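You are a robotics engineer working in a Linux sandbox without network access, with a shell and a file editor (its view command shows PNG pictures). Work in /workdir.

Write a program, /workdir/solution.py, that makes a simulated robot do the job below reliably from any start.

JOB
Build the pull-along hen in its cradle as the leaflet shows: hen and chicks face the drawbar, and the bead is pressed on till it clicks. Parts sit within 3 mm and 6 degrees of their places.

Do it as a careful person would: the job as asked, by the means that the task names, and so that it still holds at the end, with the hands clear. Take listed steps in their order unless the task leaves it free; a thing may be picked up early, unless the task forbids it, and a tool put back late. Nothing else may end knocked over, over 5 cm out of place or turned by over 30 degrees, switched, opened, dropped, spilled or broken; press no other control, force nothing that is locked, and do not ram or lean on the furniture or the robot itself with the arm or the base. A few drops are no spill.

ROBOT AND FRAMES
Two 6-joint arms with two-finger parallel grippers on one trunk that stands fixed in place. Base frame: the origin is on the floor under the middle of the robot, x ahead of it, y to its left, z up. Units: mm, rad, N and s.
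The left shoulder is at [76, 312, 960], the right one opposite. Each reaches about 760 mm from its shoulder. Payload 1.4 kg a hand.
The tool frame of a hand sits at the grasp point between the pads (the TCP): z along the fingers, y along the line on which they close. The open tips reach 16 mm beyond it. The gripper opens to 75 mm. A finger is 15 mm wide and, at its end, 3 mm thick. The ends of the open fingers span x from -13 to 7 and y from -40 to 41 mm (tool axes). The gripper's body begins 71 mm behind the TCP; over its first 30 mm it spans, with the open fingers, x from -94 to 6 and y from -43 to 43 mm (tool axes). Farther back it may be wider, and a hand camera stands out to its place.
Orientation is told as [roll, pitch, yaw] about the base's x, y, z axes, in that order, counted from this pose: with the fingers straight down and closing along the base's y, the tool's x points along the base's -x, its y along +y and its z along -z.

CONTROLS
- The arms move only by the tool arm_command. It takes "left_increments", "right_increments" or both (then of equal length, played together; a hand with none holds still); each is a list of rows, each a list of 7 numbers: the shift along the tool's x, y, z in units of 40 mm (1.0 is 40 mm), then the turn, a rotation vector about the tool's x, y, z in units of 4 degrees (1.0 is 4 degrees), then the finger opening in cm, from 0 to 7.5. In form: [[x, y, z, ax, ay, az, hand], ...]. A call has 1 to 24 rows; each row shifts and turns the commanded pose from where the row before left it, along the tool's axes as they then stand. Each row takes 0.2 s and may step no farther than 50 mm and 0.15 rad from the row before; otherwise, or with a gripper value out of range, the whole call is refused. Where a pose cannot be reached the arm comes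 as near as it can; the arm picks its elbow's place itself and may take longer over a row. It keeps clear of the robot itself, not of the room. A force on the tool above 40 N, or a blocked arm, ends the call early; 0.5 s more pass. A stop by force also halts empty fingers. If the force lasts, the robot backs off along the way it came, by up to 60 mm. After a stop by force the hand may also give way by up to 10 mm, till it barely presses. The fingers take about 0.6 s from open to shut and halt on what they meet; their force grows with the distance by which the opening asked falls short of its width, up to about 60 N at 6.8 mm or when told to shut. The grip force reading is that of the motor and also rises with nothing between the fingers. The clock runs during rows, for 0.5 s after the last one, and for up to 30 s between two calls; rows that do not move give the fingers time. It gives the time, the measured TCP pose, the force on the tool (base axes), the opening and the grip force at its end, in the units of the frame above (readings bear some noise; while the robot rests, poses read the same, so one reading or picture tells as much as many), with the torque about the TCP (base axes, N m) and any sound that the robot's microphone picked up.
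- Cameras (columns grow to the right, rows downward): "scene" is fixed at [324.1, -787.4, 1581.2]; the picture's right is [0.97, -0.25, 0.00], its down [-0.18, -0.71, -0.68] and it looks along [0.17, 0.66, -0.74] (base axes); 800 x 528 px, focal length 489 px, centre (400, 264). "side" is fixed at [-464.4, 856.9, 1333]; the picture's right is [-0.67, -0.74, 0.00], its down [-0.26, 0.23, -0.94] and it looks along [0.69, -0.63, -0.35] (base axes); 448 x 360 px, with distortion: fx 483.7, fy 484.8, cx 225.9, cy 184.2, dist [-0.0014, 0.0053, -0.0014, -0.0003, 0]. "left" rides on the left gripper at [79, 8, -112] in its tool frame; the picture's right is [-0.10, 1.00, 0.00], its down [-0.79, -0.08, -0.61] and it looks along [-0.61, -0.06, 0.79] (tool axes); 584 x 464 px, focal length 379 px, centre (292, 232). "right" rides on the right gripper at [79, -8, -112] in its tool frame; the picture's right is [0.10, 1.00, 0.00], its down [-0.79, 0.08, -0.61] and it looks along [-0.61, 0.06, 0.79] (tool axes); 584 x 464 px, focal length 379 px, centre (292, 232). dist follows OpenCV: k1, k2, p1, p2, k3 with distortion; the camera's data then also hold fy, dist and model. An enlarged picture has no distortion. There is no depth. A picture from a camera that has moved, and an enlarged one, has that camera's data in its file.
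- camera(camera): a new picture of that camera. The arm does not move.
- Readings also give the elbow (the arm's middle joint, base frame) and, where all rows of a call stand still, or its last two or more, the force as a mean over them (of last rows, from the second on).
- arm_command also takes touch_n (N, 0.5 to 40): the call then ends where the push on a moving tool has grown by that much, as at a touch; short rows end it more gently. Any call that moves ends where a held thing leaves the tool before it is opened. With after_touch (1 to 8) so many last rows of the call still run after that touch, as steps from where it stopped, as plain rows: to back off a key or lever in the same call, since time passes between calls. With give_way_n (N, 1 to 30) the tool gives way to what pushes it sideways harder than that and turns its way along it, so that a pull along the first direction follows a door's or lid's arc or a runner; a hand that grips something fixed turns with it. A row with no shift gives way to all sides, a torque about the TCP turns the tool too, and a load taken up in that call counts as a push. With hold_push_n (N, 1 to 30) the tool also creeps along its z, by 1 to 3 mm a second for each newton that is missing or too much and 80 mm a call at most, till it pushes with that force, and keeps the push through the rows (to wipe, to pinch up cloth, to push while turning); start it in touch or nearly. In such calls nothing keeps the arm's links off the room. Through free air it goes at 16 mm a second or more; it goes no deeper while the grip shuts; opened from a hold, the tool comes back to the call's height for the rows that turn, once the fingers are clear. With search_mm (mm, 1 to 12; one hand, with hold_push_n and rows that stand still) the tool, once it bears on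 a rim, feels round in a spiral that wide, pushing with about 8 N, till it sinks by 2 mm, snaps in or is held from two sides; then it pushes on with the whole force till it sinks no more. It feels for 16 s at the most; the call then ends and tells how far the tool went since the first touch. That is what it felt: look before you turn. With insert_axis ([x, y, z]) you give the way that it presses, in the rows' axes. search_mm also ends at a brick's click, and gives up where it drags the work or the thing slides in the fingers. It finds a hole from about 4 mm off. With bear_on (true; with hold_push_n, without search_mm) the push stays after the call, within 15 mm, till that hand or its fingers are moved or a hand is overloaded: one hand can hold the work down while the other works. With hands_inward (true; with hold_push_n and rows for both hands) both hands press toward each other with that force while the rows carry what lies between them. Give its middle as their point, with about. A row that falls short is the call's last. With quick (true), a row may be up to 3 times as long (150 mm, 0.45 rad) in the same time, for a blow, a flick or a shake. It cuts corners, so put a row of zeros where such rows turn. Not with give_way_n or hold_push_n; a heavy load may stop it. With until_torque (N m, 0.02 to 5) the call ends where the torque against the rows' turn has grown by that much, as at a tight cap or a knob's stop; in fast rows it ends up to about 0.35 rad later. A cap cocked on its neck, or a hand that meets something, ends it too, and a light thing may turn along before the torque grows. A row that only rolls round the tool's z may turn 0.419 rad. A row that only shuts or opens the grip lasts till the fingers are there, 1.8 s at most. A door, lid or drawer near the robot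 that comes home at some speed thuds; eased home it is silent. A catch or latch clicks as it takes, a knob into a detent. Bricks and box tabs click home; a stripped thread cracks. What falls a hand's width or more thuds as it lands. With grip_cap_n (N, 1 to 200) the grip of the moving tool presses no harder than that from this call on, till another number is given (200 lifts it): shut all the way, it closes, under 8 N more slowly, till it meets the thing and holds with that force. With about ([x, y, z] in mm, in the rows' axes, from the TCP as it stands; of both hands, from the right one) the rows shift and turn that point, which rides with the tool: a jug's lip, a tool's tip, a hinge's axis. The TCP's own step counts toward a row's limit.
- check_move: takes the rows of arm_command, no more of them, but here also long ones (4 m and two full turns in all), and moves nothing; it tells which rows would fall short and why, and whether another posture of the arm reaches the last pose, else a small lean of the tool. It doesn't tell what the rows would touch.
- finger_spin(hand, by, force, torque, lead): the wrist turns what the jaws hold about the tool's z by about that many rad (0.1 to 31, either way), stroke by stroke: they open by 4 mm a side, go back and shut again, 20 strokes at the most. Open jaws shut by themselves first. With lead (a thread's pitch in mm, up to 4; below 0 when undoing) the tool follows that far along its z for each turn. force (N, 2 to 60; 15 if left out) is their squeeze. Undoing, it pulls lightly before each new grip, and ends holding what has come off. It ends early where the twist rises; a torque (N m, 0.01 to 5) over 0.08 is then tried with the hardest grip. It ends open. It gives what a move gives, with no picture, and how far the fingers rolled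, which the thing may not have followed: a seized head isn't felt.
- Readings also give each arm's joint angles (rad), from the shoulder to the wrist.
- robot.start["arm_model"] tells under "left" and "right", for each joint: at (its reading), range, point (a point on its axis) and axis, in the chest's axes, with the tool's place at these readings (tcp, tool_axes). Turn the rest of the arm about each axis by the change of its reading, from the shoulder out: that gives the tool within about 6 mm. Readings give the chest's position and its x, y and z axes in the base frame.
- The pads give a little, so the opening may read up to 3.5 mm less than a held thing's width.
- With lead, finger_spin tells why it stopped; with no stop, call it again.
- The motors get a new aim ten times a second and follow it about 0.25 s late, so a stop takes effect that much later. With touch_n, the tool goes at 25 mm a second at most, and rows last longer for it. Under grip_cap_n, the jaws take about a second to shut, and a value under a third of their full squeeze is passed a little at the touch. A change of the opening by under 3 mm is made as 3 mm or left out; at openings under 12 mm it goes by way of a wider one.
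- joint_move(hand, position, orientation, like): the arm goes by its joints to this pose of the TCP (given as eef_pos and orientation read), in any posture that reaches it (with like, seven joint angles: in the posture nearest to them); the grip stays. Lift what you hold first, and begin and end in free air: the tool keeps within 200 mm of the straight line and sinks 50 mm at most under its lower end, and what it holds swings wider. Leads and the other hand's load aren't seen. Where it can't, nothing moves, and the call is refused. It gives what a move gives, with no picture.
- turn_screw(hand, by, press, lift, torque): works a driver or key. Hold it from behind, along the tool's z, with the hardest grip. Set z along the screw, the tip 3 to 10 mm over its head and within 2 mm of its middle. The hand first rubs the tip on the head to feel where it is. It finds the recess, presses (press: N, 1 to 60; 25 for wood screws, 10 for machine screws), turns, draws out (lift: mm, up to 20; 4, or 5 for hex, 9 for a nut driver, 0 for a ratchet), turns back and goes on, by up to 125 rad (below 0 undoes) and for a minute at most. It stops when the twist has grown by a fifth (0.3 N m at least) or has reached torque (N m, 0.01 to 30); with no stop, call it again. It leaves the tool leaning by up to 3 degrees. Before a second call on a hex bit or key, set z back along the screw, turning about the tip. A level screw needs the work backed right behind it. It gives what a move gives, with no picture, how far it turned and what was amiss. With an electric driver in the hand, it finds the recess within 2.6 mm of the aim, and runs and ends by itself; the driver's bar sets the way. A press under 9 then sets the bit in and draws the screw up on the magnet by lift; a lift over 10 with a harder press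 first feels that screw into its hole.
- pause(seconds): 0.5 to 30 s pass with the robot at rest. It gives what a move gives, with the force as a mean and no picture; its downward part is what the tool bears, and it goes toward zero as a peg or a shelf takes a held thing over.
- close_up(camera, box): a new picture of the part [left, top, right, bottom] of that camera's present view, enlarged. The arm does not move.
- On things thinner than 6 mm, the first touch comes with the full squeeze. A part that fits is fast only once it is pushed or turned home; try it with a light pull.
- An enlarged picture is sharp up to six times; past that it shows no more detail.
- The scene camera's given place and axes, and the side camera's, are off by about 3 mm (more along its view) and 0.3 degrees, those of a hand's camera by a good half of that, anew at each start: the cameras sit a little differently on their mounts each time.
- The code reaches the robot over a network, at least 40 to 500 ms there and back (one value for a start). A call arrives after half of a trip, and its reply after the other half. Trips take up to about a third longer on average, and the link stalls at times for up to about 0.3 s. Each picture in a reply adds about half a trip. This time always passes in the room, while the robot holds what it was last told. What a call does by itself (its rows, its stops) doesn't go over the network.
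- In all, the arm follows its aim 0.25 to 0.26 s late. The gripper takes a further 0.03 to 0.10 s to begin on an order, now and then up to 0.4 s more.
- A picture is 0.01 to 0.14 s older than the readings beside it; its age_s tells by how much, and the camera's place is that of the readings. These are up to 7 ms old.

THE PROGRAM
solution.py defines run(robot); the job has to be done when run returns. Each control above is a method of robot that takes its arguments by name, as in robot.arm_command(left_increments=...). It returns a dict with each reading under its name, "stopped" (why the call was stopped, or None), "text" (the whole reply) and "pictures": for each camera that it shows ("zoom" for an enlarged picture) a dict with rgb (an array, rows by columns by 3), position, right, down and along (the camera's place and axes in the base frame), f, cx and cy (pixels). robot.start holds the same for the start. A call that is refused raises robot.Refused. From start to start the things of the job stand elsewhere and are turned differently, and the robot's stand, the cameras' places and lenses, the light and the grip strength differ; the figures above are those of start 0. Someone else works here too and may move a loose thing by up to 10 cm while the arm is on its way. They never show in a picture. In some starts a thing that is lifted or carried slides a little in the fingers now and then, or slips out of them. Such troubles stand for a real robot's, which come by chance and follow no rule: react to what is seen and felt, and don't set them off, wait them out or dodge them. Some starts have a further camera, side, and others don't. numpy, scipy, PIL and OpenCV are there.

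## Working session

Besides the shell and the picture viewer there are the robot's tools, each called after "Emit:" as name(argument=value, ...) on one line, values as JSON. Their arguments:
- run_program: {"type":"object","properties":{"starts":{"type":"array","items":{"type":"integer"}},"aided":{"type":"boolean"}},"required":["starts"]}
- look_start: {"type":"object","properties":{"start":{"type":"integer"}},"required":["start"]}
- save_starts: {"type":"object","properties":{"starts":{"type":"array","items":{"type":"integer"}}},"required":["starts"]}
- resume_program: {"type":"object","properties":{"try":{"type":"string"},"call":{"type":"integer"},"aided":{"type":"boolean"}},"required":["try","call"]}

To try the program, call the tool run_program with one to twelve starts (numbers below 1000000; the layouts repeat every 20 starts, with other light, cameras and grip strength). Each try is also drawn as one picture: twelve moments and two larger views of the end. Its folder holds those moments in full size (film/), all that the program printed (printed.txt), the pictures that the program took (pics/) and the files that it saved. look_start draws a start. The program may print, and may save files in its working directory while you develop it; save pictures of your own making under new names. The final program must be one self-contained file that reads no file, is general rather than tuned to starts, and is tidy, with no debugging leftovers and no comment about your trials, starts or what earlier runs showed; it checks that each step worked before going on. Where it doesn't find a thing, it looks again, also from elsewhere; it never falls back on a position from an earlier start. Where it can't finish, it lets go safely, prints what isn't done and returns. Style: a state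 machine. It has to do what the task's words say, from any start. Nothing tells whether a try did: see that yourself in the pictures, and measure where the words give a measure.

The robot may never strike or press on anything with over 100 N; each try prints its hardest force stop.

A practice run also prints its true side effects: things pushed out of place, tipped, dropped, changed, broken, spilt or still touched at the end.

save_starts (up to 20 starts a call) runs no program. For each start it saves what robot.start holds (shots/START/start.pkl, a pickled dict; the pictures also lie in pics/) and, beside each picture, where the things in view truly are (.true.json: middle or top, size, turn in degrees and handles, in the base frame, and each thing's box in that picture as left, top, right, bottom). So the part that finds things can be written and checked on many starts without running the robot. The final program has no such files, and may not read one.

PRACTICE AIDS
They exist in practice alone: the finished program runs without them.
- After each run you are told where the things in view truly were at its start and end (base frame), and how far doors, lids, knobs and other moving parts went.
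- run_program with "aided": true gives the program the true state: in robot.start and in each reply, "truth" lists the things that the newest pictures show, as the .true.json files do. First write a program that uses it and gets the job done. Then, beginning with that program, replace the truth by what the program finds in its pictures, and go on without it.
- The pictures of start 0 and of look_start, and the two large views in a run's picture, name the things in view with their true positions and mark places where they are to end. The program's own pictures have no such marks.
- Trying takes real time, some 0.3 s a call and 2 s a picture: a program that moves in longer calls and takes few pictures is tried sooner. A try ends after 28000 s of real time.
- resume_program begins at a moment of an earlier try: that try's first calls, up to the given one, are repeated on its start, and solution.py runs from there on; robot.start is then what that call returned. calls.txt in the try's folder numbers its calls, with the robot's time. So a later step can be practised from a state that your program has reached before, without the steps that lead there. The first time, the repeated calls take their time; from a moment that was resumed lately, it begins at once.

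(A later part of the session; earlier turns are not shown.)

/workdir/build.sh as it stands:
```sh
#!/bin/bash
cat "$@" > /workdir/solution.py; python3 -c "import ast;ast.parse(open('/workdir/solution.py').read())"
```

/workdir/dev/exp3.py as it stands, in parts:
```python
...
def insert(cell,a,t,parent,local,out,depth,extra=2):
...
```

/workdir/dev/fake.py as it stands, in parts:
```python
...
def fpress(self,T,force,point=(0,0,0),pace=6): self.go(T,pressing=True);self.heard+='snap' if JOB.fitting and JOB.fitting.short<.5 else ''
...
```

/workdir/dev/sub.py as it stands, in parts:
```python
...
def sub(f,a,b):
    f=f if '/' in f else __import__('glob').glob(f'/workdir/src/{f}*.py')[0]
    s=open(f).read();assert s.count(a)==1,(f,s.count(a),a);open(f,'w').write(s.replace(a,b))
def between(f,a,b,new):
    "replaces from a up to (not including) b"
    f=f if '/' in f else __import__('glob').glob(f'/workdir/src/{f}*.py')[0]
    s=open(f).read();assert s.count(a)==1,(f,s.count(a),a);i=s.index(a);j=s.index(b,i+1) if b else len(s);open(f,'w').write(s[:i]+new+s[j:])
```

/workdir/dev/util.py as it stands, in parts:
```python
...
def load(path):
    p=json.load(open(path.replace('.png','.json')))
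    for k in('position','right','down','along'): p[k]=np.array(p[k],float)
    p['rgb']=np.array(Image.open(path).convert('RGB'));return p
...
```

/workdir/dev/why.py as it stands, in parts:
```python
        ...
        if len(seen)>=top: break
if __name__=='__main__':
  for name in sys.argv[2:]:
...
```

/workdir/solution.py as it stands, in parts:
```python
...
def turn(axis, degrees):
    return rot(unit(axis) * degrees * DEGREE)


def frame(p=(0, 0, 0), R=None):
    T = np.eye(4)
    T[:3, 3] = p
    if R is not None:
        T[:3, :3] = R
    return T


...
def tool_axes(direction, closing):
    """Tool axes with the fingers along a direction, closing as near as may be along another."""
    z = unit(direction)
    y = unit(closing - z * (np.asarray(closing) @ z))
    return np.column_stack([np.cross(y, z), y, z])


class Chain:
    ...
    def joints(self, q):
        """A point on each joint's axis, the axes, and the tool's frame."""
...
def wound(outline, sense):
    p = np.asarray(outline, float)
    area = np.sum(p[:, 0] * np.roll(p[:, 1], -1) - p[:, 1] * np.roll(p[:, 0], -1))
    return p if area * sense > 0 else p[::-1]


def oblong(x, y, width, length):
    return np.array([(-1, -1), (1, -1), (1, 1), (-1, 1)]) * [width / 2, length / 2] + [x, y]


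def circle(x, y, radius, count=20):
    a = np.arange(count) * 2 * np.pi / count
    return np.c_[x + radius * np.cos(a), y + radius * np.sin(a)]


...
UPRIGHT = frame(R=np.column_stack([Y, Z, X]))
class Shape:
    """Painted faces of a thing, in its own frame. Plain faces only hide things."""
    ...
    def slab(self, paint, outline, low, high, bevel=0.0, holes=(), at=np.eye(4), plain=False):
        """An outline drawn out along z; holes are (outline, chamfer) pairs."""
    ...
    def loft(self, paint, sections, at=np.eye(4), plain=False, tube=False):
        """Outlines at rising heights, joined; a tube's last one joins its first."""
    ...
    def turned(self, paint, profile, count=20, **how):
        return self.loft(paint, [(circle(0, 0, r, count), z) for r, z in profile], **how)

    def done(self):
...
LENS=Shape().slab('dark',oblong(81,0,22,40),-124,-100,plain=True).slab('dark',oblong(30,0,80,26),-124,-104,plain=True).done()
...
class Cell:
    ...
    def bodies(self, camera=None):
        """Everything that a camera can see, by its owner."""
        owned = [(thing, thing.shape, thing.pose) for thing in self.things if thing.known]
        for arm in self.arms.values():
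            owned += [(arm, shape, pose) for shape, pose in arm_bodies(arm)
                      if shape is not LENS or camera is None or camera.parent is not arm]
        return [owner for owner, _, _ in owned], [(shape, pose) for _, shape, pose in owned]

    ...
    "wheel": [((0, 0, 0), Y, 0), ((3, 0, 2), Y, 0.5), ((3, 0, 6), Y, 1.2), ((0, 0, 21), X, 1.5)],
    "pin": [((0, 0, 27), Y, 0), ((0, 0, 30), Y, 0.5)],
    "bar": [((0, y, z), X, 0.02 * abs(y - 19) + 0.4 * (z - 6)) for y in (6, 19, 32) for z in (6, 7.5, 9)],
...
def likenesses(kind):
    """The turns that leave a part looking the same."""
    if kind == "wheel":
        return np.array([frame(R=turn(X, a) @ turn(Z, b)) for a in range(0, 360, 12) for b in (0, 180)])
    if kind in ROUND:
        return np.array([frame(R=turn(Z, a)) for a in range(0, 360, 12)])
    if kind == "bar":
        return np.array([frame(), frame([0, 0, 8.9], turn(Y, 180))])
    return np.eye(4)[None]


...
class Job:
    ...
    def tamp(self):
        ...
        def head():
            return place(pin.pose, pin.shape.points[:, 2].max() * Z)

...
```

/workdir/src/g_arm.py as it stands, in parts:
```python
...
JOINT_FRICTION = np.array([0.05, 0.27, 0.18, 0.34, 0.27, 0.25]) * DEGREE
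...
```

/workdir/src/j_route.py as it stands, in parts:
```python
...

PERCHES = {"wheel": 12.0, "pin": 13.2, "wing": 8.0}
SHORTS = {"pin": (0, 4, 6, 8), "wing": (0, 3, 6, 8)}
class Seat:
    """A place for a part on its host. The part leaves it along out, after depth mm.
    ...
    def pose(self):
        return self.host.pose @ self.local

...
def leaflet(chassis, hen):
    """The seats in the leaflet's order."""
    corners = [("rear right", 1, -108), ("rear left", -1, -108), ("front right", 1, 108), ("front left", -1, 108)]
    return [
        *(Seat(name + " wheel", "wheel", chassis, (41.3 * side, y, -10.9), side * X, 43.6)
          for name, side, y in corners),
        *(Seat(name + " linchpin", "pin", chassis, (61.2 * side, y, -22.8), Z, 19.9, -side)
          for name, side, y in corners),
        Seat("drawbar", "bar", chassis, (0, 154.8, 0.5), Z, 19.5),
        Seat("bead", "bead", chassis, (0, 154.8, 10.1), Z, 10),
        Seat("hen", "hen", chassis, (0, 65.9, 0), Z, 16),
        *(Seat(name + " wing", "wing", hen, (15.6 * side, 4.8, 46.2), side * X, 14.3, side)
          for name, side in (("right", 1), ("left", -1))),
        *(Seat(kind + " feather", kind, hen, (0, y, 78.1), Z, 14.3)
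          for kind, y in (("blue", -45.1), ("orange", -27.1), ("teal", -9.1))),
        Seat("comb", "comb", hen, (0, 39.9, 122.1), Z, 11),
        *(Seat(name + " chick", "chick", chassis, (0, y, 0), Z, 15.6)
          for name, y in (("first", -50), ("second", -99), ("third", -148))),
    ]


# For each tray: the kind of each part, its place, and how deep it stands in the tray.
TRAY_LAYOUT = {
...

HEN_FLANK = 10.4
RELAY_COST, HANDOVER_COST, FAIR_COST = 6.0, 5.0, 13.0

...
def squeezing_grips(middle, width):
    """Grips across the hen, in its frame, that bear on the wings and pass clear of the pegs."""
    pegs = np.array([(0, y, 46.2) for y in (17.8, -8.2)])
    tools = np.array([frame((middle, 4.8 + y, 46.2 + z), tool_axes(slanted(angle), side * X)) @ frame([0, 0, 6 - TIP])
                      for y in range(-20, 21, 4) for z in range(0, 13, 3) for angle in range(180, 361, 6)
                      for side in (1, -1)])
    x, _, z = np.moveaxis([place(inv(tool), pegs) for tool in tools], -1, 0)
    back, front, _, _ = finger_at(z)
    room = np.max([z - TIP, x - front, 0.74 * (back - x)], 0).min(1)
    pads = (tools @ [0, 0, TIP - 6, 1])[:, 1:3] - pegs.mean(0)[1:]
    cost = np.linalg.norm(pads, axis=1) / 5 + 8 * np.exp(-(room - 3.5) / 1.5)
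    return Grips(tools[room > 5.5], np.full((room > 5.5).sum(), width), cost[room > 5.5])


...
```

```bash
cd /workdir && cat src/g_arm.py dev/devhooks.py dev/base.py dev/fake.py dev/full.py dev/rec.py dev/l dev/lib.py
```

```text
# ---------------------------------------------------------------- moving

ARM_FOOT = np.array([60.0, 300.0, 0.0])
MID_POSTURE = np.array([0.3, 0.7, 1.2, 0.9, 1.57, 0.0])
JOINT_ZERO_SIGMA = np.array([1.0, 1.0, 1.0, 2.5, 2.5, 3.0]) * DEGREE
JOINT_WANDER = np.array([0.04, 0.03, 0.03, 0.05, 0.07, 0.06]) * DEGREE
JOINT_SAG = np.array([0.0, 1.05, 0.5, -0.5, 0.0, 0.0]) * DEGREE
JOINT_PLAY = 0.125 * DEGREE
JOINT_FRICTION = np.array([0.05, 0.27, 0.18, 0.34, 0.27, 0.25]) * DEGREE
JOINT_STIFFNESS = np.array([420e3, 420e3, 420e3, 14e3, 11.5e3, 10e3])
LINK_GIVE, FLEX_DOUBT = np.array([0.05, 0.05, 0.03, 0.3, 0.5, 0.5]) * DEGREE / 1000, spread(0.1, 0.07)
FOOT_TILT, WRIST_SAG = -1.75 * DEGREE, 0.85 * DEGREE
ROW_UNITS = np.array([40, 40, 40, 4 * DEGREE, 4 * DEGREE, 4 * DEGREE])
WIDE_OPEN = 75.0


class Setback(Exception):
    """A step did not go as planned."""


class Overload(Setback):
    """An arm was stopped by force."""


class Arm:
    """One arm. Its poses are where the tool truly is: the readings, less the errors learnt so far."""

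    def __init__(self, robot, belief, side):
        self.robot, self.belief, self.side = robot, belief, side
        foot = robot.start["chest position"] + ARM_FOOT * [1, 1 if side == "left" else -1, 1]
        self.chain = Chain(side, np.round(foot))
        self.index = belief.add(np.r_[JOINT_WANDER, JOINT_ZERO_SIGMA, np.full(12, 0.35 * DEGREE),
                                      spread(4, 0.3), spread(1.5, 0.25), spread(1.5, 0.25)])
        self.flex = belief.add(np.zeros(6))
        self.q, self.play, self.other = None, 0.0, None
        self.pressing, self.escape, self.mishaps = False, None, []
        self.heard = ""
        self.note(robot.start)
        self.opening, self.home, self.aim = self.gap, self.q, self.read

    def note(self, reply):
        axes = Rotation.from_euler("xyz", reply[self.side + "_orientation"]).as_matrix() @ HAND_DOWN
        self.read = frame(reply[self.side + "_eef_pos"], axes)
        self.gap = reply[self.side + "_finger_gap"]
        q = self.chain.solve(self.read)[0]
        if self.q is not None:
            self.play = np.clip(self.play + q[0] - self.q[0], -JOINT_PLAY, JOINT_PLAY)
            keep = np.exp(-np.abs(q - self.q).max() / 0.15)
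            self.belief.fade(self.index[:6], keep, JOINT_WANDER * np.sqrt(1 - keep ** 2))
        self.q = q

    def _model(self, q, play):
        """The true tool frame as seen from the read one, and its twist for each error."""
        x = self.belief.x[self.index]
        _, axes, read = self.chain.joints(q)
        waves = np.array([np.ones(6), np.ones(6), np.sin(q) - np.sin(MID_POSTURE),
                          np.cos(q) - np.cos(MID_POSTURE)])
        bent = q + JOINT_SAG + (x[:24].reshape(4, 6) * waves).sum(0)
        bent[0] -= play
        bent[4] += WRIST_SAG * (read[1, 2] * -axes[4, 0] + read[0, 2] * axes[4, 1])
        points, axes, T = self.chain.joints(bent)
        screws = np.c_[np.cross(points, axes), axes].T
        mounts = [frame(points[0])] + [frame(points[k], tool_axes(points[k] - points[k - 1], axes[1]))
                                       for k in (2, 4)]
        columns = np.hstack([screws * wave for wave in waves] + [twists(M) for M in mounts])
        twist = columns[:, 24:] @ x[24:] + columns[:, 28] * FOOT_TILT
        true = frame(T[:3, 3] + twist[:3] + np.cross(twist[3:], T[:3, 3]), rot(twist[3:]) @ T[:3, :3])
        return inv(read) @ true, columns

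    @property
    def pose(self):
        return nudged(self.read @ self._model(self.q, self.play)[0], self.belief.x[self.flex])

    def rows(self):
        rows = np.zeros((6, len(self.belief.x)))
        rows[:, self.index], rows[:, self.flex] = self._model(self.q, self.play)[1], twists(self.pose)
        return rows

    def pose_at(self, q):
        return self.chain.tool(q) @ self._model(q, 0.0)[0]

    def reading_for(self, T, play=0.0, rounds=3):
        read = T
        for _ in range(rounds):
            read = T @ inv(self._model(self.chain.solve(read)[0], play)[0])
        return read

    def solve(self, T):
        """Joint readings for a true pose, and the room left to the arm's limits."""
        return self.chain.solve(self.reading_for(T, rounds=2))

    def reach(self, tools):
        """The same, more roughly, for many poses at once."""
        x = self.belief.x[self.index]
        foot = frame(self.chain.foot)
        lean = nudged(foot, x[24:30] + [0, 0, 0, 0, FOOT_TILT, 0]) @ inv(foot)
        return self.chain.solve(inv(lean) @ tools, x[6:12] + JOINT_SAG)

    def _send(self, steps, **options):
        rows = [[*(step / ROW_UNITS), self.opening / 10] for step in steps]
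        reply = self.robot.arm_command(**{self.side + "_increments": rows}, **options)
        self.note(reply)
        self.other.note(reply)
        self.heard += reply["text"]
        if reply["stopped"] or "would meet" in reply["text"]:
            self.aim, self.pressing = self.read, False
            self._bend(np.zeros(6), 2.0)
            trouble = Overload if "force" in (reply["stopped"] or "") else Setback
            raise trouble(f"the {self.side} arm was stopped: {reply['stopped'] or 'too near the robot'}")

    def _bend(self, torque, doubt):
        """The links bend under the joints' torque, which the readings do not show."""
        self.belief.fade(self.flex, 0, FLEX_DOUBT * doubt)
        self.belief.x[self.flex] = offset(self.chain.tool(self.q), self.chain.tool(self.q - torque * LINK_GIVE))

    def drive(self, readings, pace=30.0, pressing=False):
        """Moves through poses given as readings, by at most pace mm a row, and comes to rest.

        Each joint is led by its friction. The next move makes up for a share of what this one
        misses, unless the tool is pressing.
        """
        postures = self.chain.solve(np.array(readings))[0]
        leads = np.diff(postures, axis=0, prepend=[self.q]).clip(-JOINT_FRICTION, JOINT_FRICTION)
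        here, steps = self.aim, []
        for goal in map(self.chain.tool, postures + leads):
            distance, angle = apart(here, goal)
            count = int(max(1, np.ceil(max(distance / pace, angle / min(8.0, pace / 4 + 0.5)))))
            way = [between(here, goal, k / count) for k in range(count + 1)]
            steps += [offset(a, b) for a, b in zip(way, way[1:])]
            here = goal
        share = 0.0 if pressing else np.interp(apart(self.aim, here)[0], (10, 100), (0.35, 0.7))
        steps += [np.zeros(6)]
        for first in range(0, len(steps), 24):
            self._send(steps[first:first + 24])
        self.aim = nudged(here, share * offset(self.chain.tool(postures[-1]), self.read))
        self.pressing = pressing
        self._bend(np.zeros(6), 3.0 * pressing)

    def go(self, *poses, **how):
        """Moves in straight lines, taking up the play of the first joint."""
        headings = np.diff([self.q[0] - self.play] + [self.solve(T)[0][0] for T in poses])
        plays = np.clip(2 * headings, -JOINT_PLAY, JOINT_PLAY)
        self.drive([self.reading_for(T, play) for T, play in zip(poses, plays)], **how)

    def miss(self, T, point=(0, 0, 0)):
        """How far a point on the tool is from where it would be at T."""
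        return place(self.pose, point) - place(T, point)

    def settle(self, T, within, point=(0, 0, 0), axes=None):
        """Goes to a pose until it lands near enough along some axes, asking less each time."""
        axes = T[:3, :3] if axes is None else axes
        for slack in np.linspace(1, 3.5, 10):
            if np.linalg.norm(self.miss(T, point) @ axes / within) < slack and apart(self.pose, T)[1] < 1.2 * slack:
                return
            self.go(T, pace=5)
        raise Setback(f"the {self.side} hand does not get to its place")

    def press(self, T, force, point=(0, 0, 0), pace=6.0):
        """Aims beyond a pose by as much as the joints give when a point on the tool exerts a force."""
        q = self.chain.solve(self.reading_for(T, self.play))[0]
        points, axes, read = self.chain.joints(q)
        torque = np.cross(axes, place(read, point) - points) @ force
        self.drive([self.chain.tool(q + torque / JOINT_STIFFNESS + torque * LINK_GIVE)], pace=pace, pressing=True)
        self._bend(torque, 3.0 + np.linalg.norm(force))

    def relax(self):
        """Stops pressing."""
        if self.pressing:
            self.drive([self.reading_for(self.pose, self.play)])

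    def get_clear(self):
        """Stops pressing and leaves close quarters by the way noted on entering them."""
        self.relax()
        escape, self.escape = self.escape, None
        if escape is not None:
            self.go(shifted(self.pose, escape), pace=6)

    def spread_to(self, opening):
        self.opening = float(np.clip(opening, 0, WIDE_OPEN))
        self._send([np.zeros(6)], grip_cap_n=200)

    def shut(self, force):
        self.opening = 0.0
        self._send([np.zeros(6)], grip_cap_n=force)
        self._send([np.zeros(6)] * 2)

import sys,pickle,time,os
np.set_printoptions(precision=2,suppress=True,linewidth=220)
def overlay(view,bodies,s=1,which=None,gamma=.75):
    D=Drawing(view,bodies);im=cv2.resize((255*(np.clip(view.rgb,0,255)/255)**gamma).astype(np.uint8),None,fx=s,fy=s,interpolation=cv2.INTER_CUBIC)
    for i in(which if which is not None else range(len(bodies))):
        e=D.edges(i,4,3000)
        for p,o in zip(e['pixel'],e['outline']): cv2.circle(im,tuple(np.round(((p+.5)*s-.5)*16).astype(int)),9,(255,0,255) if o else (0,255,255),-1,cv2.LINE_AA,4)
    return im
def six(v): return np.r_[v[:3],np.degrees(v[3:])]
DEV=dict(n=0,shots=[],save=True,tag='')
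def nameof(n): return getattr(n,'kind',None) or getattr(n,'side',None) or getattr(n,'name','?')
_snap=Cell.snap
def _flush(cell):
    for (cam,view),n,tag,st in DEV.pop('last',[]):
        view.pose=cam.pose if st==[a.read.tobytes() for a in cell.arms.values()] else view.pose
        owners,bodies=cell.bodies(cam)
        DEV['shots'].append(dict(n=n,cam=cam.name,pose=view.pose,balance=cam.balance,tag=tag,bodies=[(nameof(o),next((k for k,v in SHAPES.items() if v is s),None),T) for o,(s,T) in zip(owners,bodies)],
            arms={h:dict(pose=a.pose,read=a.read,gap=a.gap) for h,a in cell.arms.items()}))
def snap(self,name,*zoom):
    shot=_snap(self,name,*zoom);DEV['n']+=1;DEV['cell']=self;shot[1].n=DEV['n']
    DEV.setdefault('last',[]).append((shot,DEV['n'],DEV['tag'],[a.read.tobytes() for a in self.arms.values()]));return shot
Cell.snap=snap
_send=Arm._send
def send(self,rows,**kw):
    if 'cell' in DEV: _flush(DEV['cell'])
    _send(self,rows,**kw)
    tx=self.robot.log[-1][2]['text']
    for l in tx.split('\n'):
        if any(w in l.lower() for w in('sound','click','thud','heard','short','reach')): print('    SAID',l[:200])
Arm._send=send
_fit=Cell.fit
def fit(self,shot,node,*a,**k):
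    t=time.process_time();f=_fit(self,shot,node,*a,**k)
    if f.expected>=15: print(f"    #{getattr(shot[1],'n',0)} {shot[0].name} {nameof(node)} exp {f.expected} cnt {f.count} sup {f.support:.2f} sure {f.sureness:.2f} det {f.detail:.2f} d",six(offset(f.start,f.pose)),'sd',six(np.sqrt(np.diag(np.linalg.inv(f.information+f.prior))))[:3],'wide' if a else '')
    return f
Cell.fit=fit
def devrun(body):
    def run(robot):
        out=sys.stdout;sys.stdout=open('log.txt','w',buffering=1);robot=Recorder(robot)
        try: body(robot)
        except BaseException:
            import traceback;traceback.print_exc(file=sys.stdout);print(traceback.format_exc()[-600:],file=out)
        finally:
            if 'cell' in DEV: _flush(DEV['cell'])
            robot.save();pickle.dump(DEV['shots'],open('shots.pkl','wb'));sys.stdout=out
    return run
def truth_frames(robot):
    d={}
    tr=robot.start['truth'];tr=tr['things'] if isinstance(tr,dict) else tr
    for x in tr: d.setdefault(x['name'],[]).append(x)
    return d
def populate(cell,G):
    flat=on_table
    cell.chassis=cell.add('chassis',cell.add('cradle',None,frame([550.2,-100.1,796.7]),flat(.5,.2)),np.eye(4),spread([.7,.7,.05],[.02,.02,.15]))
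    cell.trays={n:cell.add(n,None,np.array(g),flat(.7,.4)) for n,g in zip(TRAY_LAYOUT,G)};cell.parts={}
    for n,tray in cell.trays.items():
        for kind,at,depth in TRAY_LAYOUT[n]:
            s=Seat('tray',kind,tray,at,Z,depth);s.part=cell.add(kind,tray,s.local,spread(.5,1.5));s.part.seat=s;cell.parts.setdefault(kind,[]).append(s.part)
    cell.parts['bar']=[cell.add('bar',None,np.array(G[2]),flat(1,1))]
    cell.parts['bead']=[cell.add('bead',None,frame([*G[3],740]),flat(6,.01))]
def ori(pitch=0,yaw=0,lean=0):
    return turn(Z,yaw)@turn(Y,-pitch)@turn(X,lean)@HAND_DOWN
def jgo(a,goal,**kw):
    q1,room=a.solve(goal)
    if room<0: print('   OUT OF REACH',room)
    n=int(np.ceil(max(np.abs(q1-a.q).max()/.1,1)))
    a.drive([a.chain.tool(a.q+(q1-a.q)*k/n) for k in range(1,n+1)],pace=40)
class _CP(pickle.Pickler):
    def persistent_id(self,o):
        if isinstance(o,Recorder): return 'robot'
        if isinstance(o,Shape): return 'shape:'+next(k for k,v in SHAPES.items() if v is o)
        if isinstance(o,type) and globals().get(o.__name__) is o: return 'class:'+o.__name__
        if isinstance(o,View): return 'view:'+repr((o.f,o.centre.tolist(),o.width,o.height))
def checkpoint(job,name):
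    robot=job.cell.robot;n=DEV.get('base',0)+len(robot.log)-1
    os.makedirs('ck',exist_ok=True);_CP(open(f'ck/{n}.pkl','wb')).dump(job);print('CHECKPOINT',n,name)
def restore(robot,run,n):
    class U(pickle.Unpickler):
        def persistent_load(self,p):
            if p=='robot': return robot
            k,v=p.split(':',1)
            if k=='view':
                f,c,w,h=eval(v);return View(dict(rgb=np.zeros((h,w,3)),f=f,cx=c[0]+.5,cy=c[1]+.5),np.eye(4))
            return SHAPES[v] if k=='shape' else globals()[v]
    job=U(open(f'/workdir/runs/{run}/ck/{n}.pkl','rb')).load();DEV['base']=n
    for a in job.cell.arms.values():
        if 'left_eef_pos' in robot.start: a.note(robot.start)
    hen=next(t for t in job.cell.things if t.kind=='hen')
    for old,new in zip(job.seats,leaflet(job.cell.chassis,hen)):
        if not old.part: old.local,old.depth,old.shorts=new.local,new.depth,new.shorts;old.__dict__.pop('perch',None) if not ('perch' in old.__dict__ and old.perch.part) else 0
    return job
def traced(name):
    f=getattr(Job,name)
    def g(self):
        t=time.process_time();DEV['tag']=self.cell.robot.tag=name+' '+(self.seat.name if self.seat else '')
        if name=='choose' and DEV.get('ck',1) and hasattr(self.cell.robot,'log'): checkpoint(self,next((s.name for s in self.seats if not s.done),'end'))
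        print(f'== {name} [{self.seat.name if self.seat else ""}] call {DEV.get("base",0)+len(self.cell.robot.log)-1} pic {DEV["n"]} cpu {t:.0f}');r=f(self)
        if name in('choose','route') and r in(State.REACH,State.APPROACH):
            m=self.move;print('   ->',self.seat.name,m.arm.side,f'cost {m.cost:.1f}',('put '+m.seat.name+('' if m.seat is m.seat.whole else ' PERCH')+' '+str(six(offset(np.eye(4),m.pose)))) if m.grip is None else f'grip w {m.width:.1f} dir {(self.part.pose@m.grip)[:3,2]}'+(' MEET' if m.meeting is not None else ''))
        if name=='grasp': print('   in hand',six(offset(self.move.grip,inv(self.part.local))),'gap',round(self.move.arm.gap,1),'width',round(self.move.width,1))
        if name=='survey': print('   found',[(t.kind,t.pose[:3,3].round(1).tolist(),round(yaw_of(t.pose),1)) if t.found else t.kind+' MISSING' for t in self.cell.things if t.parent is None])
        if DEV.get('until') and name=='choose' and self.seat and self.seat.name==DEV['until']: return State.DONE
        if DEV.get('stop') and name=='recover' and sum(self.setbacks.values())>=DEV['stop']: return State.DONE
        return r
    setattr(Job,name,g)
for s in State:
    if hasattr(Job,s.name.lower()): traced(s.name.lower())
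def err6(seat,pose):
    rel=inv(seat.pose)@pose;return six(offset(np.eye(4),rel@inv(nearest_likeness(seat.kind,rel))))
def chassis6(cell): return six(cell.belief.x[cell.chassis.index])
_watch=Fitting.watch
def watch(self):
    try: _watch(self)
    finally: print('   watch',err6(self.seat,self.part.pose),'hold',six(offset(self.planned_hold,self.part.local)),'ch',chassis6(self.cell)[[0,1,4]])
Fitting.watch=watch
_adv=Fitting.advance
def adv(self,step,force):
    r=_adv(self,step,force);a=self.arm;print(f'   advance F {force} ->',err6(self.seat,self.part.pose),'read',np.array(a.robot.log[-1][2][a.side+'_ft_force']));return r
Fitting.advance=adv
_judge=Job.judge
def judge(self,seat,sides):
    r=_judge(self,seat,sides);print('   judge',seat.name,r,err6(seat,seat.part.pose));return r
Job.judge=judge
_settle=Arm.settle
def settle(self,*a,**k):
    n=len(self.robot.log);_settle(self,*a,**k);print(f'    # settle {self.side} {len(self.robot.log)-n} calls miss',self.miss(a[0],*a[2:3]))
Arm.settle=settle
_vp=viewpoint
def viewpoint(*a):
    r=_vp(*a);print(f'    # viewpoint {a[1].side} {r[1]:.2f}');return r
_press=Arm.press
def press(self,T,force,point=(0,0,0),**k):
    _press(self,T,force,point,**k)
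    if self.gap<3: print('   bear',self.side,round(np.linalg.norm(force),1),'miss',self.miss(T,point),'z',round(place(self.pose,point)[2],1),'dir',T[:3,2])
Arm.press=press
"offline dry run: perfect robot, no pictures"
from lib import *
exec(open('/workdir/dev/base.py').read());DEV['ck']=0
class Fake:
    class Refused(Exception): pass
    def __init__(s,st):
        s.start=pickle.load(open(f'/workdir/shots/{st}/start.pkl','rb'));s.G=TRAYS[tuple(truth(st)['walnut drawbar'][0]['centre'][:2])]
        s.r={k:v for k,v in s.start.items() if k!='pictures'};s.r['stopped']=None;s.r['text']='';s.rows=0;s.calls=0
    def arm_command(s,**k):
        s.calls+=1
        for h in('left','right'):
            rows=k.get(h+'_increments')
            if not rows: continue
            T=frame(s.r[h+'_eef_pos'],Rotation.from_euler('xyz',s.r[h+'_orientation']).as_matrix()@HAND_DOWN)
            for r in rows:
                d=np.array(r[:6])*ROW_UNITS;assert np.linalg.norm(d[:3])<=50 and np.linalg.norm(d[3:])<=.15;T=nudged(T,d);s.rows+=1
            s.r[h+'_eef_pos']=T[:3,3];s.r[h+'_orientation']=Rotation.from_matrix(T[:3,:3]@HAND_DOWN).as_euler('xyz')
            if rows[-1][6]>0: s.r[h+'_finger_gap']=rows[-1][6]*10
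            elif k.get('grip_cap_n')==200: s.r[h+'_finger_gap']=0
            elif 'grip_cap_n' in k: s.r[h+'_finger_gap']=(JOB.move.width or 41)-1.7
        return dict(s.r)
Cell.look=lambda s,n,nodes,*z:[True]*len(nodes)
def fpress(self,T,force,point=(0,0,0),pace=6): self.go(T,pressing=True);self.heard+='snap' if JOB.fitting and JOB.fitting.short<.5 else ''
Arm.press=fpress
def survey(self):
    G=self.cell.robot.robot.G;T=dict(cradle=frame([550.2,-100.1,796.7]),tray1=np.array(G[0]),tray2=np.array(G[1]),bar=np.array(G[2]),bead=frame([*G[3],740]))
    for t in self.cell.things:
        if t.parent is None: t.put(None,T[t.kind],STILL);t.found=True
    Cell.snap=lambda *a:None
    list(overviews(self.cell));return State.CHOOSE
Job.survey=survey
def skip(job,name):
    survey(job)
    for s in job.seats:
        if s.name==name: return
        p=next(p for p in job.cell.things if p.kind==s.kind and p.seat not in job.seats);p.unseat();s.receive(p,SEATED);s.done=True
FROM=os.environ.get('FROM');DEV['until']=os.environ.get('UNTIL');DEV['stop']=int(os.environ.get('STOP',0))
for st in sys.argv[1:]:
    f=Fake(int(st));JOB=Job(Recorder(f));t=time.time()
    if FROM: skip(JOB,FROM)
    JOB.run(State.CHOOSE if FROM else State.SURVEY);print('START',st,'rows',f.rows,'calls',f.calls,'cpu',round(time.time()-t),'setbacks',sum(JOB.setbacks.values()),flush=True)
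DEV['stop']=1
run=devrun(lambda robot:Job(robot).run())


class Recorder:
    """dev only: logs all calls"""
    def __init__(self, robot):
        self.robot = robot; self.start = robot.start; self.Refused = robot.Refused; self.log = []; self.npic = 0; self.tag = ''
        self.log.append(('start', {}, self.strip(robot.start), '', 0))
    def strip(self, r):
        o = {k: v for k, v in r.items() if k != 'pictures'}
        o['pictures'] = {c: {k: v for k, v in p.items() if k != 'rgb'} for c, p in r.get('pictures', {}).items()}
        return o
    def __getattr__(self, name):
        def call(**kw):
            import time; t0 = time.time(); r = getattr(self.robot, name)(**kw); r['wall'] = time.time() - t0; r['clock'] = time.time()
            if r.get('pictures'): self.npic += 1
            self.log.append((name, kw, self.strip(r), self.tag, self.npic))
            return r
        return call
    def save(self):
        import pickle
        pickle.dump(self.log, open('calls.pkl', 'wb'))
#!/bin/sh
grep -v -E '^    #|^== ' /workdir/runs/$1*/log.txt | sed -E "s/ +/ /g; s/\[ /[/g; s/ \]/]/g; s/stopped None \[\]//; s/'hold_push_n': //; s/([0-9]\.[0-9])[0-9]+/\1/g; s/-?0\.0?([] ])/0\1/g" | cut -c1-${2:-260}
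"offline: loads the dev program's code (without experiment) and gives access to a run's shots"
import sys,os;sys.path.insert(0,'/workdir/dev')
from util import *
import mk
exec(mk.text())
def shots(run):
    "list of dicts: n, cam, view (View with estimated pose), bodies [(owner, shape name, pose)], arms"
    S=pickle.load(open(f'/workdir/runs/{run}/shots.pkl','rb'));F=[c['file'] for c in calls(run) if c['file']];out={}
    for s in S:
        s['file']=F[s['n']-1];out[s['n']]=s
    return out
def view_of(s): return View(load(s['file']),s['pose'],(1,1,1) if s['balance'] is None else s['balance'])
def bodies_of(s): return [(SHAPES[n],T) for o,n,T in s['bodies'] if n]
```

```bash
cd /workdir && cp dev/params.pkl dev/params_v3.pkl && cp /tmp/p.pkl dev/params.pkl && cat > src/d_parts.py <<'EOF'


# ---------------------------------------------------------------- the things and the robot, as shapes
# Upright parts are outlined in their y (front) and z (up), and drawn out along x.

AXLES, AXLE_HEIGHT, PIN_HOLE = (107.9, -107.9), -10.8, 61.2
POST, HEN_SLOT, CHICK_SLOTS = 154.9, 65.9, (-50.0, -99.0, -148.0)
PEGS, PEG_HEIGHT, HEN_FLANK = (17.8, -8.2), 46.2, 10.4
COMB_SOCKET, FEATHER_SOCKETS = (39.9, 122.0), {"teal": (-9.1, 78.1), "orange": (-27.1, 78.1), "blue": (-45.1, 78.1)}
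BAR_THICKNESS, PIN_LENGTH = 9.9, 35.0

HEN_BREAST = [(27.3, 0), (26.2, 10.3), (40.1, 18.5), (51.9, 33.4), (57.8, 52.5), (57.8, 71.7), (55.8, 88.5),
              (59.8, 98.9), (58.9, 113.3), (52.9, 122)]
HEN_NECK = [(26.8, 122), (21.9, 110.2), (18.8, 95.2), (11.8, 83.2), (1.7, 78.1)]
HEN_RUMP = [(-59.1, 78.1), (-58.3, 52.8), (-52.3, 33.3), (-40.3, 18.1), (-26.3, 10.3), (-28.2, 0)]
WING = [(25.9, -9.1), (27, 4.6), (20.5, 15.5), (6.5, 18.9), (-12.7, 13.3), (-30.4, 13.2), (-21.9, -8.9),
        (-9.9, -17.9), (15.9, -18)]
CHICK = [(9.7, 0), (17.2, 6.2), (18.5, 16.3), (15.7, 24.2), (18, 33.8), (18.6, 37.7), (14.4, 44.4), (6.7, 46.5),
         (-0.3, 43), (-3.3, 35.6), (-2.3, 26.7), (-11.3, 23.8), (-21.3, 27), (-19.2, 16.5), (-17.5, 8.5), (-12.2, 0)]
COMB = [(13.6, 0), (19.2, 9.5), (17.3, 15.4), (12.3, 16.4), (7.2, 12.5), (5.3, 20.4), (0.3, 23.4), (-4.6, 20.4),
        (-6.7, 12.6), (-11.6, 16.5), (-16.6, 15.4), (-18.6, 9.4), (-13.4, 0)]
FEATHERS = {
    "teal": [(7.5, 0), (6.7, 15.2), (8.3, 31.3), (8.1, 41.5), (4.2, 51.6), (-2.9, 60.5), (-6.7, 60), (-11.2, 49.6),
             (-12.7, 39.4), (-10.7, 28.1), (-8, 17.1), (-7.3, 9.1), (-8, 0)],
    "orange": [(7.8, 0), (5.2, 16.8), (3.4, 32), (-0.6, 43), (-8.3, 51.5), (-19.4, 56.7), (-22.6, 54.4),
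               (-22.2, 44.3), (-19.7, 34.3), (-13.8, 23.7), (-9.9, 16.1), (-8, 9.5), (-7.8, 0)],
    "blue": [(7.3, 0), (3.7, 12.6), (-0.2, 23.4), (-3.9, 30.6), (-10.8, 38.1), (-21.1, 41.5), (-32.3, 39.5),
             (-33.7, 36), (-29.5, 28.7), (-24.4, 22.5), (-13.8, 14.6), (-9.5, 8.1), (-8.6, 0)],
}
# From the fingertip back: z, the span along x, and the inner and the outer face.
FINGER = np.array([
    (16, -3.9, 6.7, 0, 2.8), (11, -8.6, 6.7, 0, 3.6), (6, -13.1, 6.7, 0, 4.6), (-5, -23.2, 6.7, 0.5, 6.3),
    (-15, -32.1, 6.7, 1.1, 9.1), (-25, -41, 6.7, 1.8, 13.5), (-35, -51.6, 6.7, 2.4, 17.6),
    (-45, -68, 6.7, 2.9, 21.8), (-50, -86.7, 6.7, 3.3, 23.8), (-58, -94, 6.7, 3.7, 27)])


def tenon(width, depth):
    half = width / 2
    return [(-half, 0), (-half, 1.8 - depth), (1.5 - half, -depth), (half - 1.5, -depth), (half, 1.8 - depth), (half, 0)]


def socket(y, z, width):
    half = width / 2
    return [(y + half + 1, z), (y + half, z - 1), (y + half, z - 15), (y - half, z - 15), (y - half, z - 1),
            (y - half - 1, z)]


def add_studs(shape, y, z, radius, root, tip, chamfer, count):
    """A round stud on either side of a shape."""
    profile = [(radius, root), (radius, tip - chamfer), (radius - chamfer, tip)]
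    for side in (profile, [(r, -x) for r, x in profile[::-1]]):
        shape.turned("beech", side, count, at=frame([0, y, z]) @ UPRIGHT)


def upright(paint, outline, half, bevel=0.0, shape=None, **how):
    return (shape or Shape()).slab(paint, outline, -half, half, bevel, at=UPRIGHT, **how)


def chassis_shape():
    slots = [oblong(0, HEN_SLOT, 13.3, 42.6)] + [oblong(0, y, 14.6, 18.5) for y in CHICK_SLOTS]
    shape = Shape().slab("green", oblong(0, 0, 58, 349.8), -21.9, 0, 1, [(slot, 0.9) for slot in slots])
    for y in AXLES:
        add_studs(shape, y, AXLE_HEIGHT, 8.1, 29, 73.1, 1.8, 20)
    shape.slab("beech", oblong(0, POST, 10.1, 10.1), 0, 9.7)
    return shape.turned("beech", [(4, 9.7), (4, 19), (3, 20)], 16, at=frame([0, POST, 0]))


def cradle_shape():
    shape = Shape().slab("cradle", oblong(0, 0, 62.6, 389), -57.2, -48.4)
    for y in (174.3, -174.3):
        shape.slab("cradle", oblong(0, y, 38.6, 25.1), -48.4, -14.4)
    for y in (24, -62):
        shape.slab("cradle", oblong(0, y, 76, 16), -48.4, -10, plain=True)
    return shape


def hen_shape():
    shape, outline = Shape(), HEN_BREAST + HEN_NECK + HEN_RUMP
    for low, high in ((5.3, HEN_FLANK), (-HEN_FLANK, -5.3)):
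        shape.slab("birch", outline, low, high, 0.8, at=UPRIGHT)
    sockets = [point for at in FEATHER_SOCKETS.values() for point in socket(*at, 10.7)]
    upright("beech", HEN_BREAST + socket(*COMB_SOCKET, 12.7) + HEN_NECK + sockets + HEN_RUMP, 5.3, shape=shape)
    upright("beech", tenon(41.5, 16), 6.2, shape=shape, plain=True)
    for y in PEGS:
        add_studs(shape, y, PEG_HEIGHT, 3.5, HEN_FLANK, 25, 1.2, 16)
    upright("dark", circle(45.2, 104.9, 2.9, 12), HEN_FLANK + 0.1, shape=shape)
    upright("yellow", [(59, 112.5), (72.7, 105.3), (59.8, 99.7)], 4, shape=shape)
    return upright("red", [(59.6, 98.7), (63.3, 97.5), (66.5, 89.6), (61.9, 84.4), (56.2, 88.1)], 3, shape=shape)


def chick_shape():
    shape = upright("yellow", CHICK + tenon(18, 15.4), 7, 1)
    upright("dark", circle(10.6, 37.2, 1.6, 10), 7.1, shape=shape)
    return upright("orange", [(18.1, 38.2), (24.9, 34.9), (18, 32.4)], 3, shape=shape)


def wheel_shape():
    half = [(8.6, 10.8), (9.8, 12), (14, 12), (14, 7), (25.9, 7), (27.9, 5)]
    paints = ["beech"] * 3 + ["red"] * 5 + ["beech"] * 4
    return Shape().turned(paints, [(r, -x) for r, x in half] + half[::-1], 32, at=UPRIGHT, tube=True)


def bar_shape():
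    half = [(13.9, -15.6), (12, 41.9), (10.3, 48.1), (5.9, 52.5)]
    return Shape().slab("walnut", half + [(0, 54.1)] + [(-x, y) for x, y in half[::-1]], 0, BAR_THICKNESS, 0.6,
                        [(oblong(0, 0, 11, 11), 0.2), (circle(0, 42.2, 4.1, 16), 0.6)])


def finger_shape(side):
    sections = [(wound([(back, side * inner), (front, side * inner), (front, side * outer), (back, side * outer)], 1), z)
                for z, back, front, inner, outer in FINGER[::-1]]
    return Shape().loft("dark", sections[:5], plain=True).loft("dark", sections[4:])


def limb_shape(radius, length):
    profile = [(0.6 * radius, -radius), (radius, -0.4 * radius), (radius, length + 0.4 * radius),
               (0.6 * radius, length + radius)]
    return Shape().turned("dark", profile, 8, plain=True)


SHAPES = {name: shape.done() for name, shape in {
    "chassis": chassis_shape(), "cradle": cradle_shape(), "hen": hen_shape(), "chick": chick_shape(),
    "wheel": wheel_shape(), "bar": bar_shape(),
    "tray1": Shape().slab("board", oblong(-5.3, -47, 200, 190), 0, 16.8),
    "tray2": Shape().slab("board", oblong(-109.2, -6.5, 270.4, 210), 0, 21.9),
    "pin": Shape().turned("walnut", [(2.2, 0), (2.95, 0.8), (2.95, 21), (6.5, 21), (6.5, 33), (4.5, PIN_LENGTH)]),
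    "bead": Shape().turned(["dark"] + ["bead"] * 6, [(4, 10), (4, 0), (8, 0), (10.2, 4), (11.2, 9.6), (10.7, 15.7),
                                                     (7, 20.9)], 24),
    "wing": upright("walnut", WING, 4.9, 1, holes=[(circle(y, 0, 4.2, 16), 1) for y in (12.9, -12.9)]),
    "comb": upright("red", COMB + tenon(11.9, 11.1), 4.9, 0.6),
    **{name: upright(name, outline + tenon(9.8, 14.3), 4.9, 0.6) for name, outline in FEATHERS.items()},
    "one finger": finger_shape(1), "other finger": finger_shape(-1),
    "palm": Shape().slab("dark", oblong(-44, 0, 100, 100), -101, -59, plain=True),
    "motor": Shape().turned("dark", [(38, -205), (38, -100)], 8, at=frame([-44, 0, 0]), plain=True),
    "lens": Shape().slab("dark", oblong(81, 0, 22, 40), -124, -100, plain=True)
                   .slab("dark", oblong(30, 0, 80, 26), -124, -104, plain=True),
    "upper arm": limb_shape(42, 264), "forearm": limb_shape(36, 252), "wrist": limb_shape(42, 74),
}.items()}


def hand_bodies(T, gap):
    """The shapes of a hand, each with its pose."""
    return [(SHAPES["one finger"], T @ frame(gap / 2 * Y)), (SHAPES["other finger"], T @ frame(-gap / 2 * Y)),
            *((SHAPES[name], T) for name in ("palm", "motor", "lens"))]


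def arm_bodies(arm):
    points, axes, _ = arm.chain.joints(arm.q)
    return hand_bodies(arm.pose, arm.gap) + [
        (SHAPES[name], frame(points[k + 1], tool_axes(points[k + 2] - points[k + 1], axes[1])))
        for k, name in enumerate(("upper arm", "forearm", "wrist"))]
EOF
cat > dev/mk.py <<'EOF'
"python3 dev/mk.py exp.py : builds a dev solution.py; --final builds the clean one"
import sys,pickle,os,glob
os.chdir('/workdir')
R=lambda f:open(f).read()
def clean(): return ''.join(map(R,sorted(glob.glob('/workdir/src/[a-z]_*.py'))))
def text(extra=()):
    return clean()+''.join(R('/workdir/'+f) for f in['dev/rec.py','dev/devhooks.py',*extra])+'\nTRAYS='+repr(pickle.load(open('/workdir/dev/trays.pkl','rb')))+'\n'
if __name__=='__main__':
    t=clean() if sys.argv[1:]==['--final'] else text(sys.argv[1:]);compile(t,'solution.py','exec');open('solution.py','w').write(t)
EOF
cat dev/sub.py; grep -n "LENS\|MOTOR\|LIMBS\|fingerA" src/*.py dev/devhooks.py dev/base.py dev/show.py dev/lib.py dev/util.py| cut -c1-160
cat > /tmp/e.py <<'EOF'
import sys;sys.path.insert(0,'/workdir/dev')
from sub import *
sub('h_','if shape is not LENS or','if shape is not SHAPES["lens"] or')
sub('i_plan','"pin": [((0, 0, 27), Y, 0), ((0, 0, 30), Y, 0.5)]','"pin": [((0, 0, 27.7), Y, 0), ((0, 0, 30.7), Y, 0.5)]')
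sub('i_plan','frame([0, 0, 8.9], turn(Y, 180))','frame(BAR_THICKNESS * Z, turn(Y, 180))')
sub('j_','"pin": 13.2','"pin": 13.5')
between('j_','    corners = [("rear right"','# For each tray','''    corners = [(f"{end} {name}", side, y) for end, y in zip(("rear", "front"), AXLES[::-1])
               for name, side in (("right", 1), ("left", -1))]
    return [
        *(Seat(name + " wheel", "wheel", chassis, (41.3 * side, y, AXLE_HEIGHT), side * X, 43.6)
          for name, side, y in corners),
        *(Seat(name + " linchpin", "pin", chassis, (PIN_HOLE * side, y, -23.7), Z, 21, -side)
          for name, side, y in corners),
        Seat("drawbar", "bar", chassis, (0, POST, 0), Z, 20),
        Seat("bead", "bead", chassis, (0, POST, 10.1), Z, 10),
        Seat("hen", "hen", chassis, (0, HEN_SLOT, 0), Z, 16),
        *(Seat(name + " wing", "wing", hen, (15.6 * side, np.mean(PEGS), PEG_HEIGHT), side * X, 14.3, side)
          for name, side in (("right", 1), ("left", -1))),
        *(Seat(kind + " feather", kind, hen, (0, *FEATHER_SOCKETS[kind]), Z, 14.3) for kind in ("blue", "orange", "teal")),
        Seat("comb", "comb", hen, (0, *COMB_SOCKET), Z, 11),
        *(Seat(name + " chick", "chick", chassis, (0, y, 0), Z, 15.6)
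          for name, y in zip(("first", "second", "third"), CHICK_SLOTS)),
    ]


''')
sub('j_','HEN_FLANK = 10.4\n','')
sub('j_','pegs = np.array([(0, y, 46.2) for y in (17.8, -8.2)])','pegs = np.array([(0, y, PEG_HEIGHT) for y in PEGS])')
sub('j_','frame((middle, 4.8 + y, 46.2 + z),','frame(pegs.mean(0) + (middle, y, z),')
sub('m_','pin.shape.points[:, 2].max() * Z','PIN_LENGTH * Z')
EOF
python3 /tmp/e.py; grep -n "TRAY_LAYOUT = " -B3 -A3 src/j_route.py; python3 - <<'EOF'
import pickle,json,glob
for f in glob.glob('/workdir/shots/3/pics/*scene*.true.json')[:1]:
    for x in json.load(open(f)) if isinstance(json.load(open(f)),list) else json.load(open(f))['things']:
        if 'pin' in x['name'] or 'drawbar' in x['name'] or 'wheel' in x['name']: print({k:v for k,v in x.items() if k!='box'})
EOF
```

```text
import os;os.chdir('/workdir')
def sub(f,a,b):
    f=f if '/' in f else __import__('glob').glob(f'/workdir/src/{f}*.py')[0]
    s=open(f).read();assert s.count(a)==1,(f,s.count(a),a);open(f,'w').write(s.replace(a,b))
def between(f,a,b,new):
    "replaces from a up to (not including) b"
    f=f if '/' in f else __import__('glob').glob(f'/workdir/src/{f}*.py')[0]
    s=open(f).read();assert s.count(a)==1,(f,s.count(a),a);i=s.index(a);j=s.index(b,i+1) if b else len(s);open(f,'w').write(s[:i]+new+s[j:])
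src/h_cell.py:133:                      if shape is not LENS or camera is None or camera.parent is not arm]
92-
93-
94-# For each tray: the kind of each part, its place, and how deep it stands in the tray.
95:TRAY_LAYOUT = {
96-    "tray1": [("wheel", (x, y, 32.5), 12.5) for x in (0, 70) for y in (0, -94)]
97-             + [("pin", (-75, y, 6), 11) for y in (25, -23, -71, -119)],
98-    "tray2": [("hen", (0.8, -6.3, 21.9), 16), ("teal", (-74.1, 77.5, 21.9), 14),
{'name': 'red wheel', 'centre': [578.0, 312.0, 773.0], 'size': [54.0, 24.0, 54.0], 'yaw': -109.0, 'tilt': 0, 'foot_top_z': [746.0, 800.0]}
{'name': 'walnut linchpin', 'centre': [515.0, 360.0, 763.0], 'size': [13.0, 13.0, 35.0], 'yaw': -109.0, 'tilt': 0, 'foot_top_z': [746.0, 781.0]}
{'name': 'red wheel', 'centre': [547.0, 224.0, 773.0], 'size': [54.0, 24.0, 54.0], 'yaw': -109.0, 'tilt': 0, 'foot_top_z': [746.0, 800.0]}
{'name': 'walnut linchpin', 'centre': [499.0, 315.0, 763.0], 'size': [13.0, 13.0, 35.0], 'yaw': -109.0, 'tilt': 0, 'foot_top_z': [746.0, 781.0]}
{'name': 'red wheel', 'centre': [644.0, 290.0, 773.0], 'size': [54.0, 24.0, 54.0], 'yaw': -109.0, 'tilt': 0, 'foot_top_z': [746.0, 800.0]}
{'name': 'walnut linchpin', 'centre': [484.0, 270.0, 763.0], 'size': [13.0, 13.0, 35.0], 'yaw': -109.0, 'tilt': 0, 'foot_top_z': [746.0, 781.0]}
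{'name': 'red wheel', 'centre': [613.0, 201.0, 773.0], 'size': [54.0, 24.0, 54.0], 'yaw': -109.0, 'tilt': 0, 'foot_top_z': [746.0, 800.0]}
{'name': 'walnut linchpin', 'centre': [468.0, 224.0, 763.0], 'size': [13.0, 13.0, 35.0], 'yaw': -109.0, 'tilt': 0, 'foot_top_z': [746.0, 781.0]}
{'name': 'walnut drawbar', 'centre': [371.0, 292.0, 745.0], 'size': [70.0, 28.0, 10.0], 'yaw': -59.0, 'tilt': 0, 'foot_top_z': [740.0, 750.0]}
```

```bash
cd /workdir && python3 - <<'EOF'
import sys;sys.path.insert(0,'/workdir/dev')
from sub import *
sub('/workdir/dev/fake.py','def fpress(','doubt_between=lambda *a:np.zeros((6,6))\ndef fpress(')
EOF
cd dev && (time timeout 550 python3 fake.py 0 > /tmp/f0.txt 2>&1); grep -v "^    #\|^== \|watch\|advance\|judge\|in hand\|bear" /tmp/f0.txt | cut -c1-150 | tail -70
```

```text
   -> rear right wheel left cost 10.2 grip w 55.8 dir [ 0.39  0.13 -0.91]
   -> rear right wheel left cost 9.3 put front left wheel PERCH [  0.   0.   0. -12.   0.   0.]
   -> rear right wheel right cost 3.7 grip w 55.8 dir [ 0.45  0.19 -0.87]
   -> rear right wheel right cost 2.3 put rear right wheel [  0.   0.   0. -12.   0.   0.]
ENTER: the right hand does not get to its place
   -> rear right wheel right cost 4.8 put rear right wheel [0. 0. 0. 0. 0. 0.]
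ENTER: the right hand does not get to its place
   -> rear right wheel right cost 7.3 put rear right wheel [0. 0. 0. 0. 0. 0.]
ENTER: the right hand does not get to its place
   -> rear right wheel right cost 9.8 put rear right wheel [0. 0. 0. 0. 0. 0.]
ENTER: the right hand does not get to its place
   -> rear right wheel right cost 12.3 put rear right wheel [0. 0. 0. 0. 0. 0.]
ENTER: the right hand does not get to its place
   -> rear right wheel right cost 14.8 put rear right wheel [0. 0. 0. 0. 0. 0.]
ENTER: the right hand does not get to its place
   -> rear right wheel right cost 17.3 put rear right wheel [0. 0. 0. 0. 0. 0.]
ENTER: the right hand does not get to its place
   -> rear right wheel right cost 19.8 put rear right wheel [0. 0. 0. 0. 0. 0.]
ENTER: the right hand does not get to its place
Not done: rear right wheel, rear left wheel, front right wheel, front left wheel, rear right linchpin, rear left linchpin, front right linchpin, front
START 0 rows 734 calls 194 cpu 41 setbacks 8
real	0m42.219s
user	0m40.516s
sys	0m1.632s
```

```bash
cd /workdir && python3 - <<'EOF'
import sys;sys.path.insert(0,'/workdir/dev')
from sub import *
sub('/workdir/dev/fake.py','def fpress(','JOINT_FRICTION=JOINT_FRICTION*0\ndef fpress(')
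EOF
cd dev && (time timeout 550 python3 fake.py 0 > /tmp/f0.txt 2>&1); grep -v "^    #\|^== \|watch\|advance\|judge\|in hand\|bear" /tmp/f0.txt | sed -E 's/ +/ /g' | cut -c1-110 | tail -90
```

```text
 -> rear right wheel left cost 10.2 grip w 55.8 dir [ 0.39 0.13 -0.91]
 -> rear right wheel left cost 9.3 put front left wheel PERCH [ 0. 0. 0. -12. 0. 0.]
 -> rear right wheel right cost 3.7 grip w 55.8 dir [ 0.45 0.19 -0.87]
 -> rear right wheel right cost 2.3 put rear right wheel [ 0. 0. 0. -12. 0. 0.]
ENTER: the right hand does not get to its place
 -> rear right wheel right cost 4.8 put rear right wheel [0. 0. 0. 0. 0. 0.]
ENTER: the right hand does not get to its place
 -> rear right wheel right cost 7.3 put rear right wheel [0. 0. 0. 0. 0. 0.]
ENTER: the right hand does not get to its place
 -> rear right wheel right cost 9.8 put rear right wheel [0. 0. 0. 0. 0. 0.]
ENTER: the right hand does not get to its place
 -> rear right wheel right cost 12.3 put rear right wheel [0. 0. 0. 0. 0. 0.]
ENTER: the right hand does not get to its place
 -> rear right wheel right cost 14.8 put rear right wheel [0. 0. 0. 0. 0. 0.]
ENTER: the right hand does not get to its place
 -> rear right wheel right cost 17.3 put rear right wheel [0. 0. 0. 0. 0. 0.]
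ENTER: the right hand does not get to its place
 -> rear right wheel right cost 19.8 put rear right wheel [0. 0. 0. 0. 0. 0.]
ENTER: the right hand does not get to its place
Not done: rear right wheel, rear left wheel, front right wheel, front left wheel, rear right linchpin, rear le
START 0 rows 734 calls 194 cpu 41 setbacks 8
real	0m41.456s
user	0m40.154s
sys	0m1.505s
```

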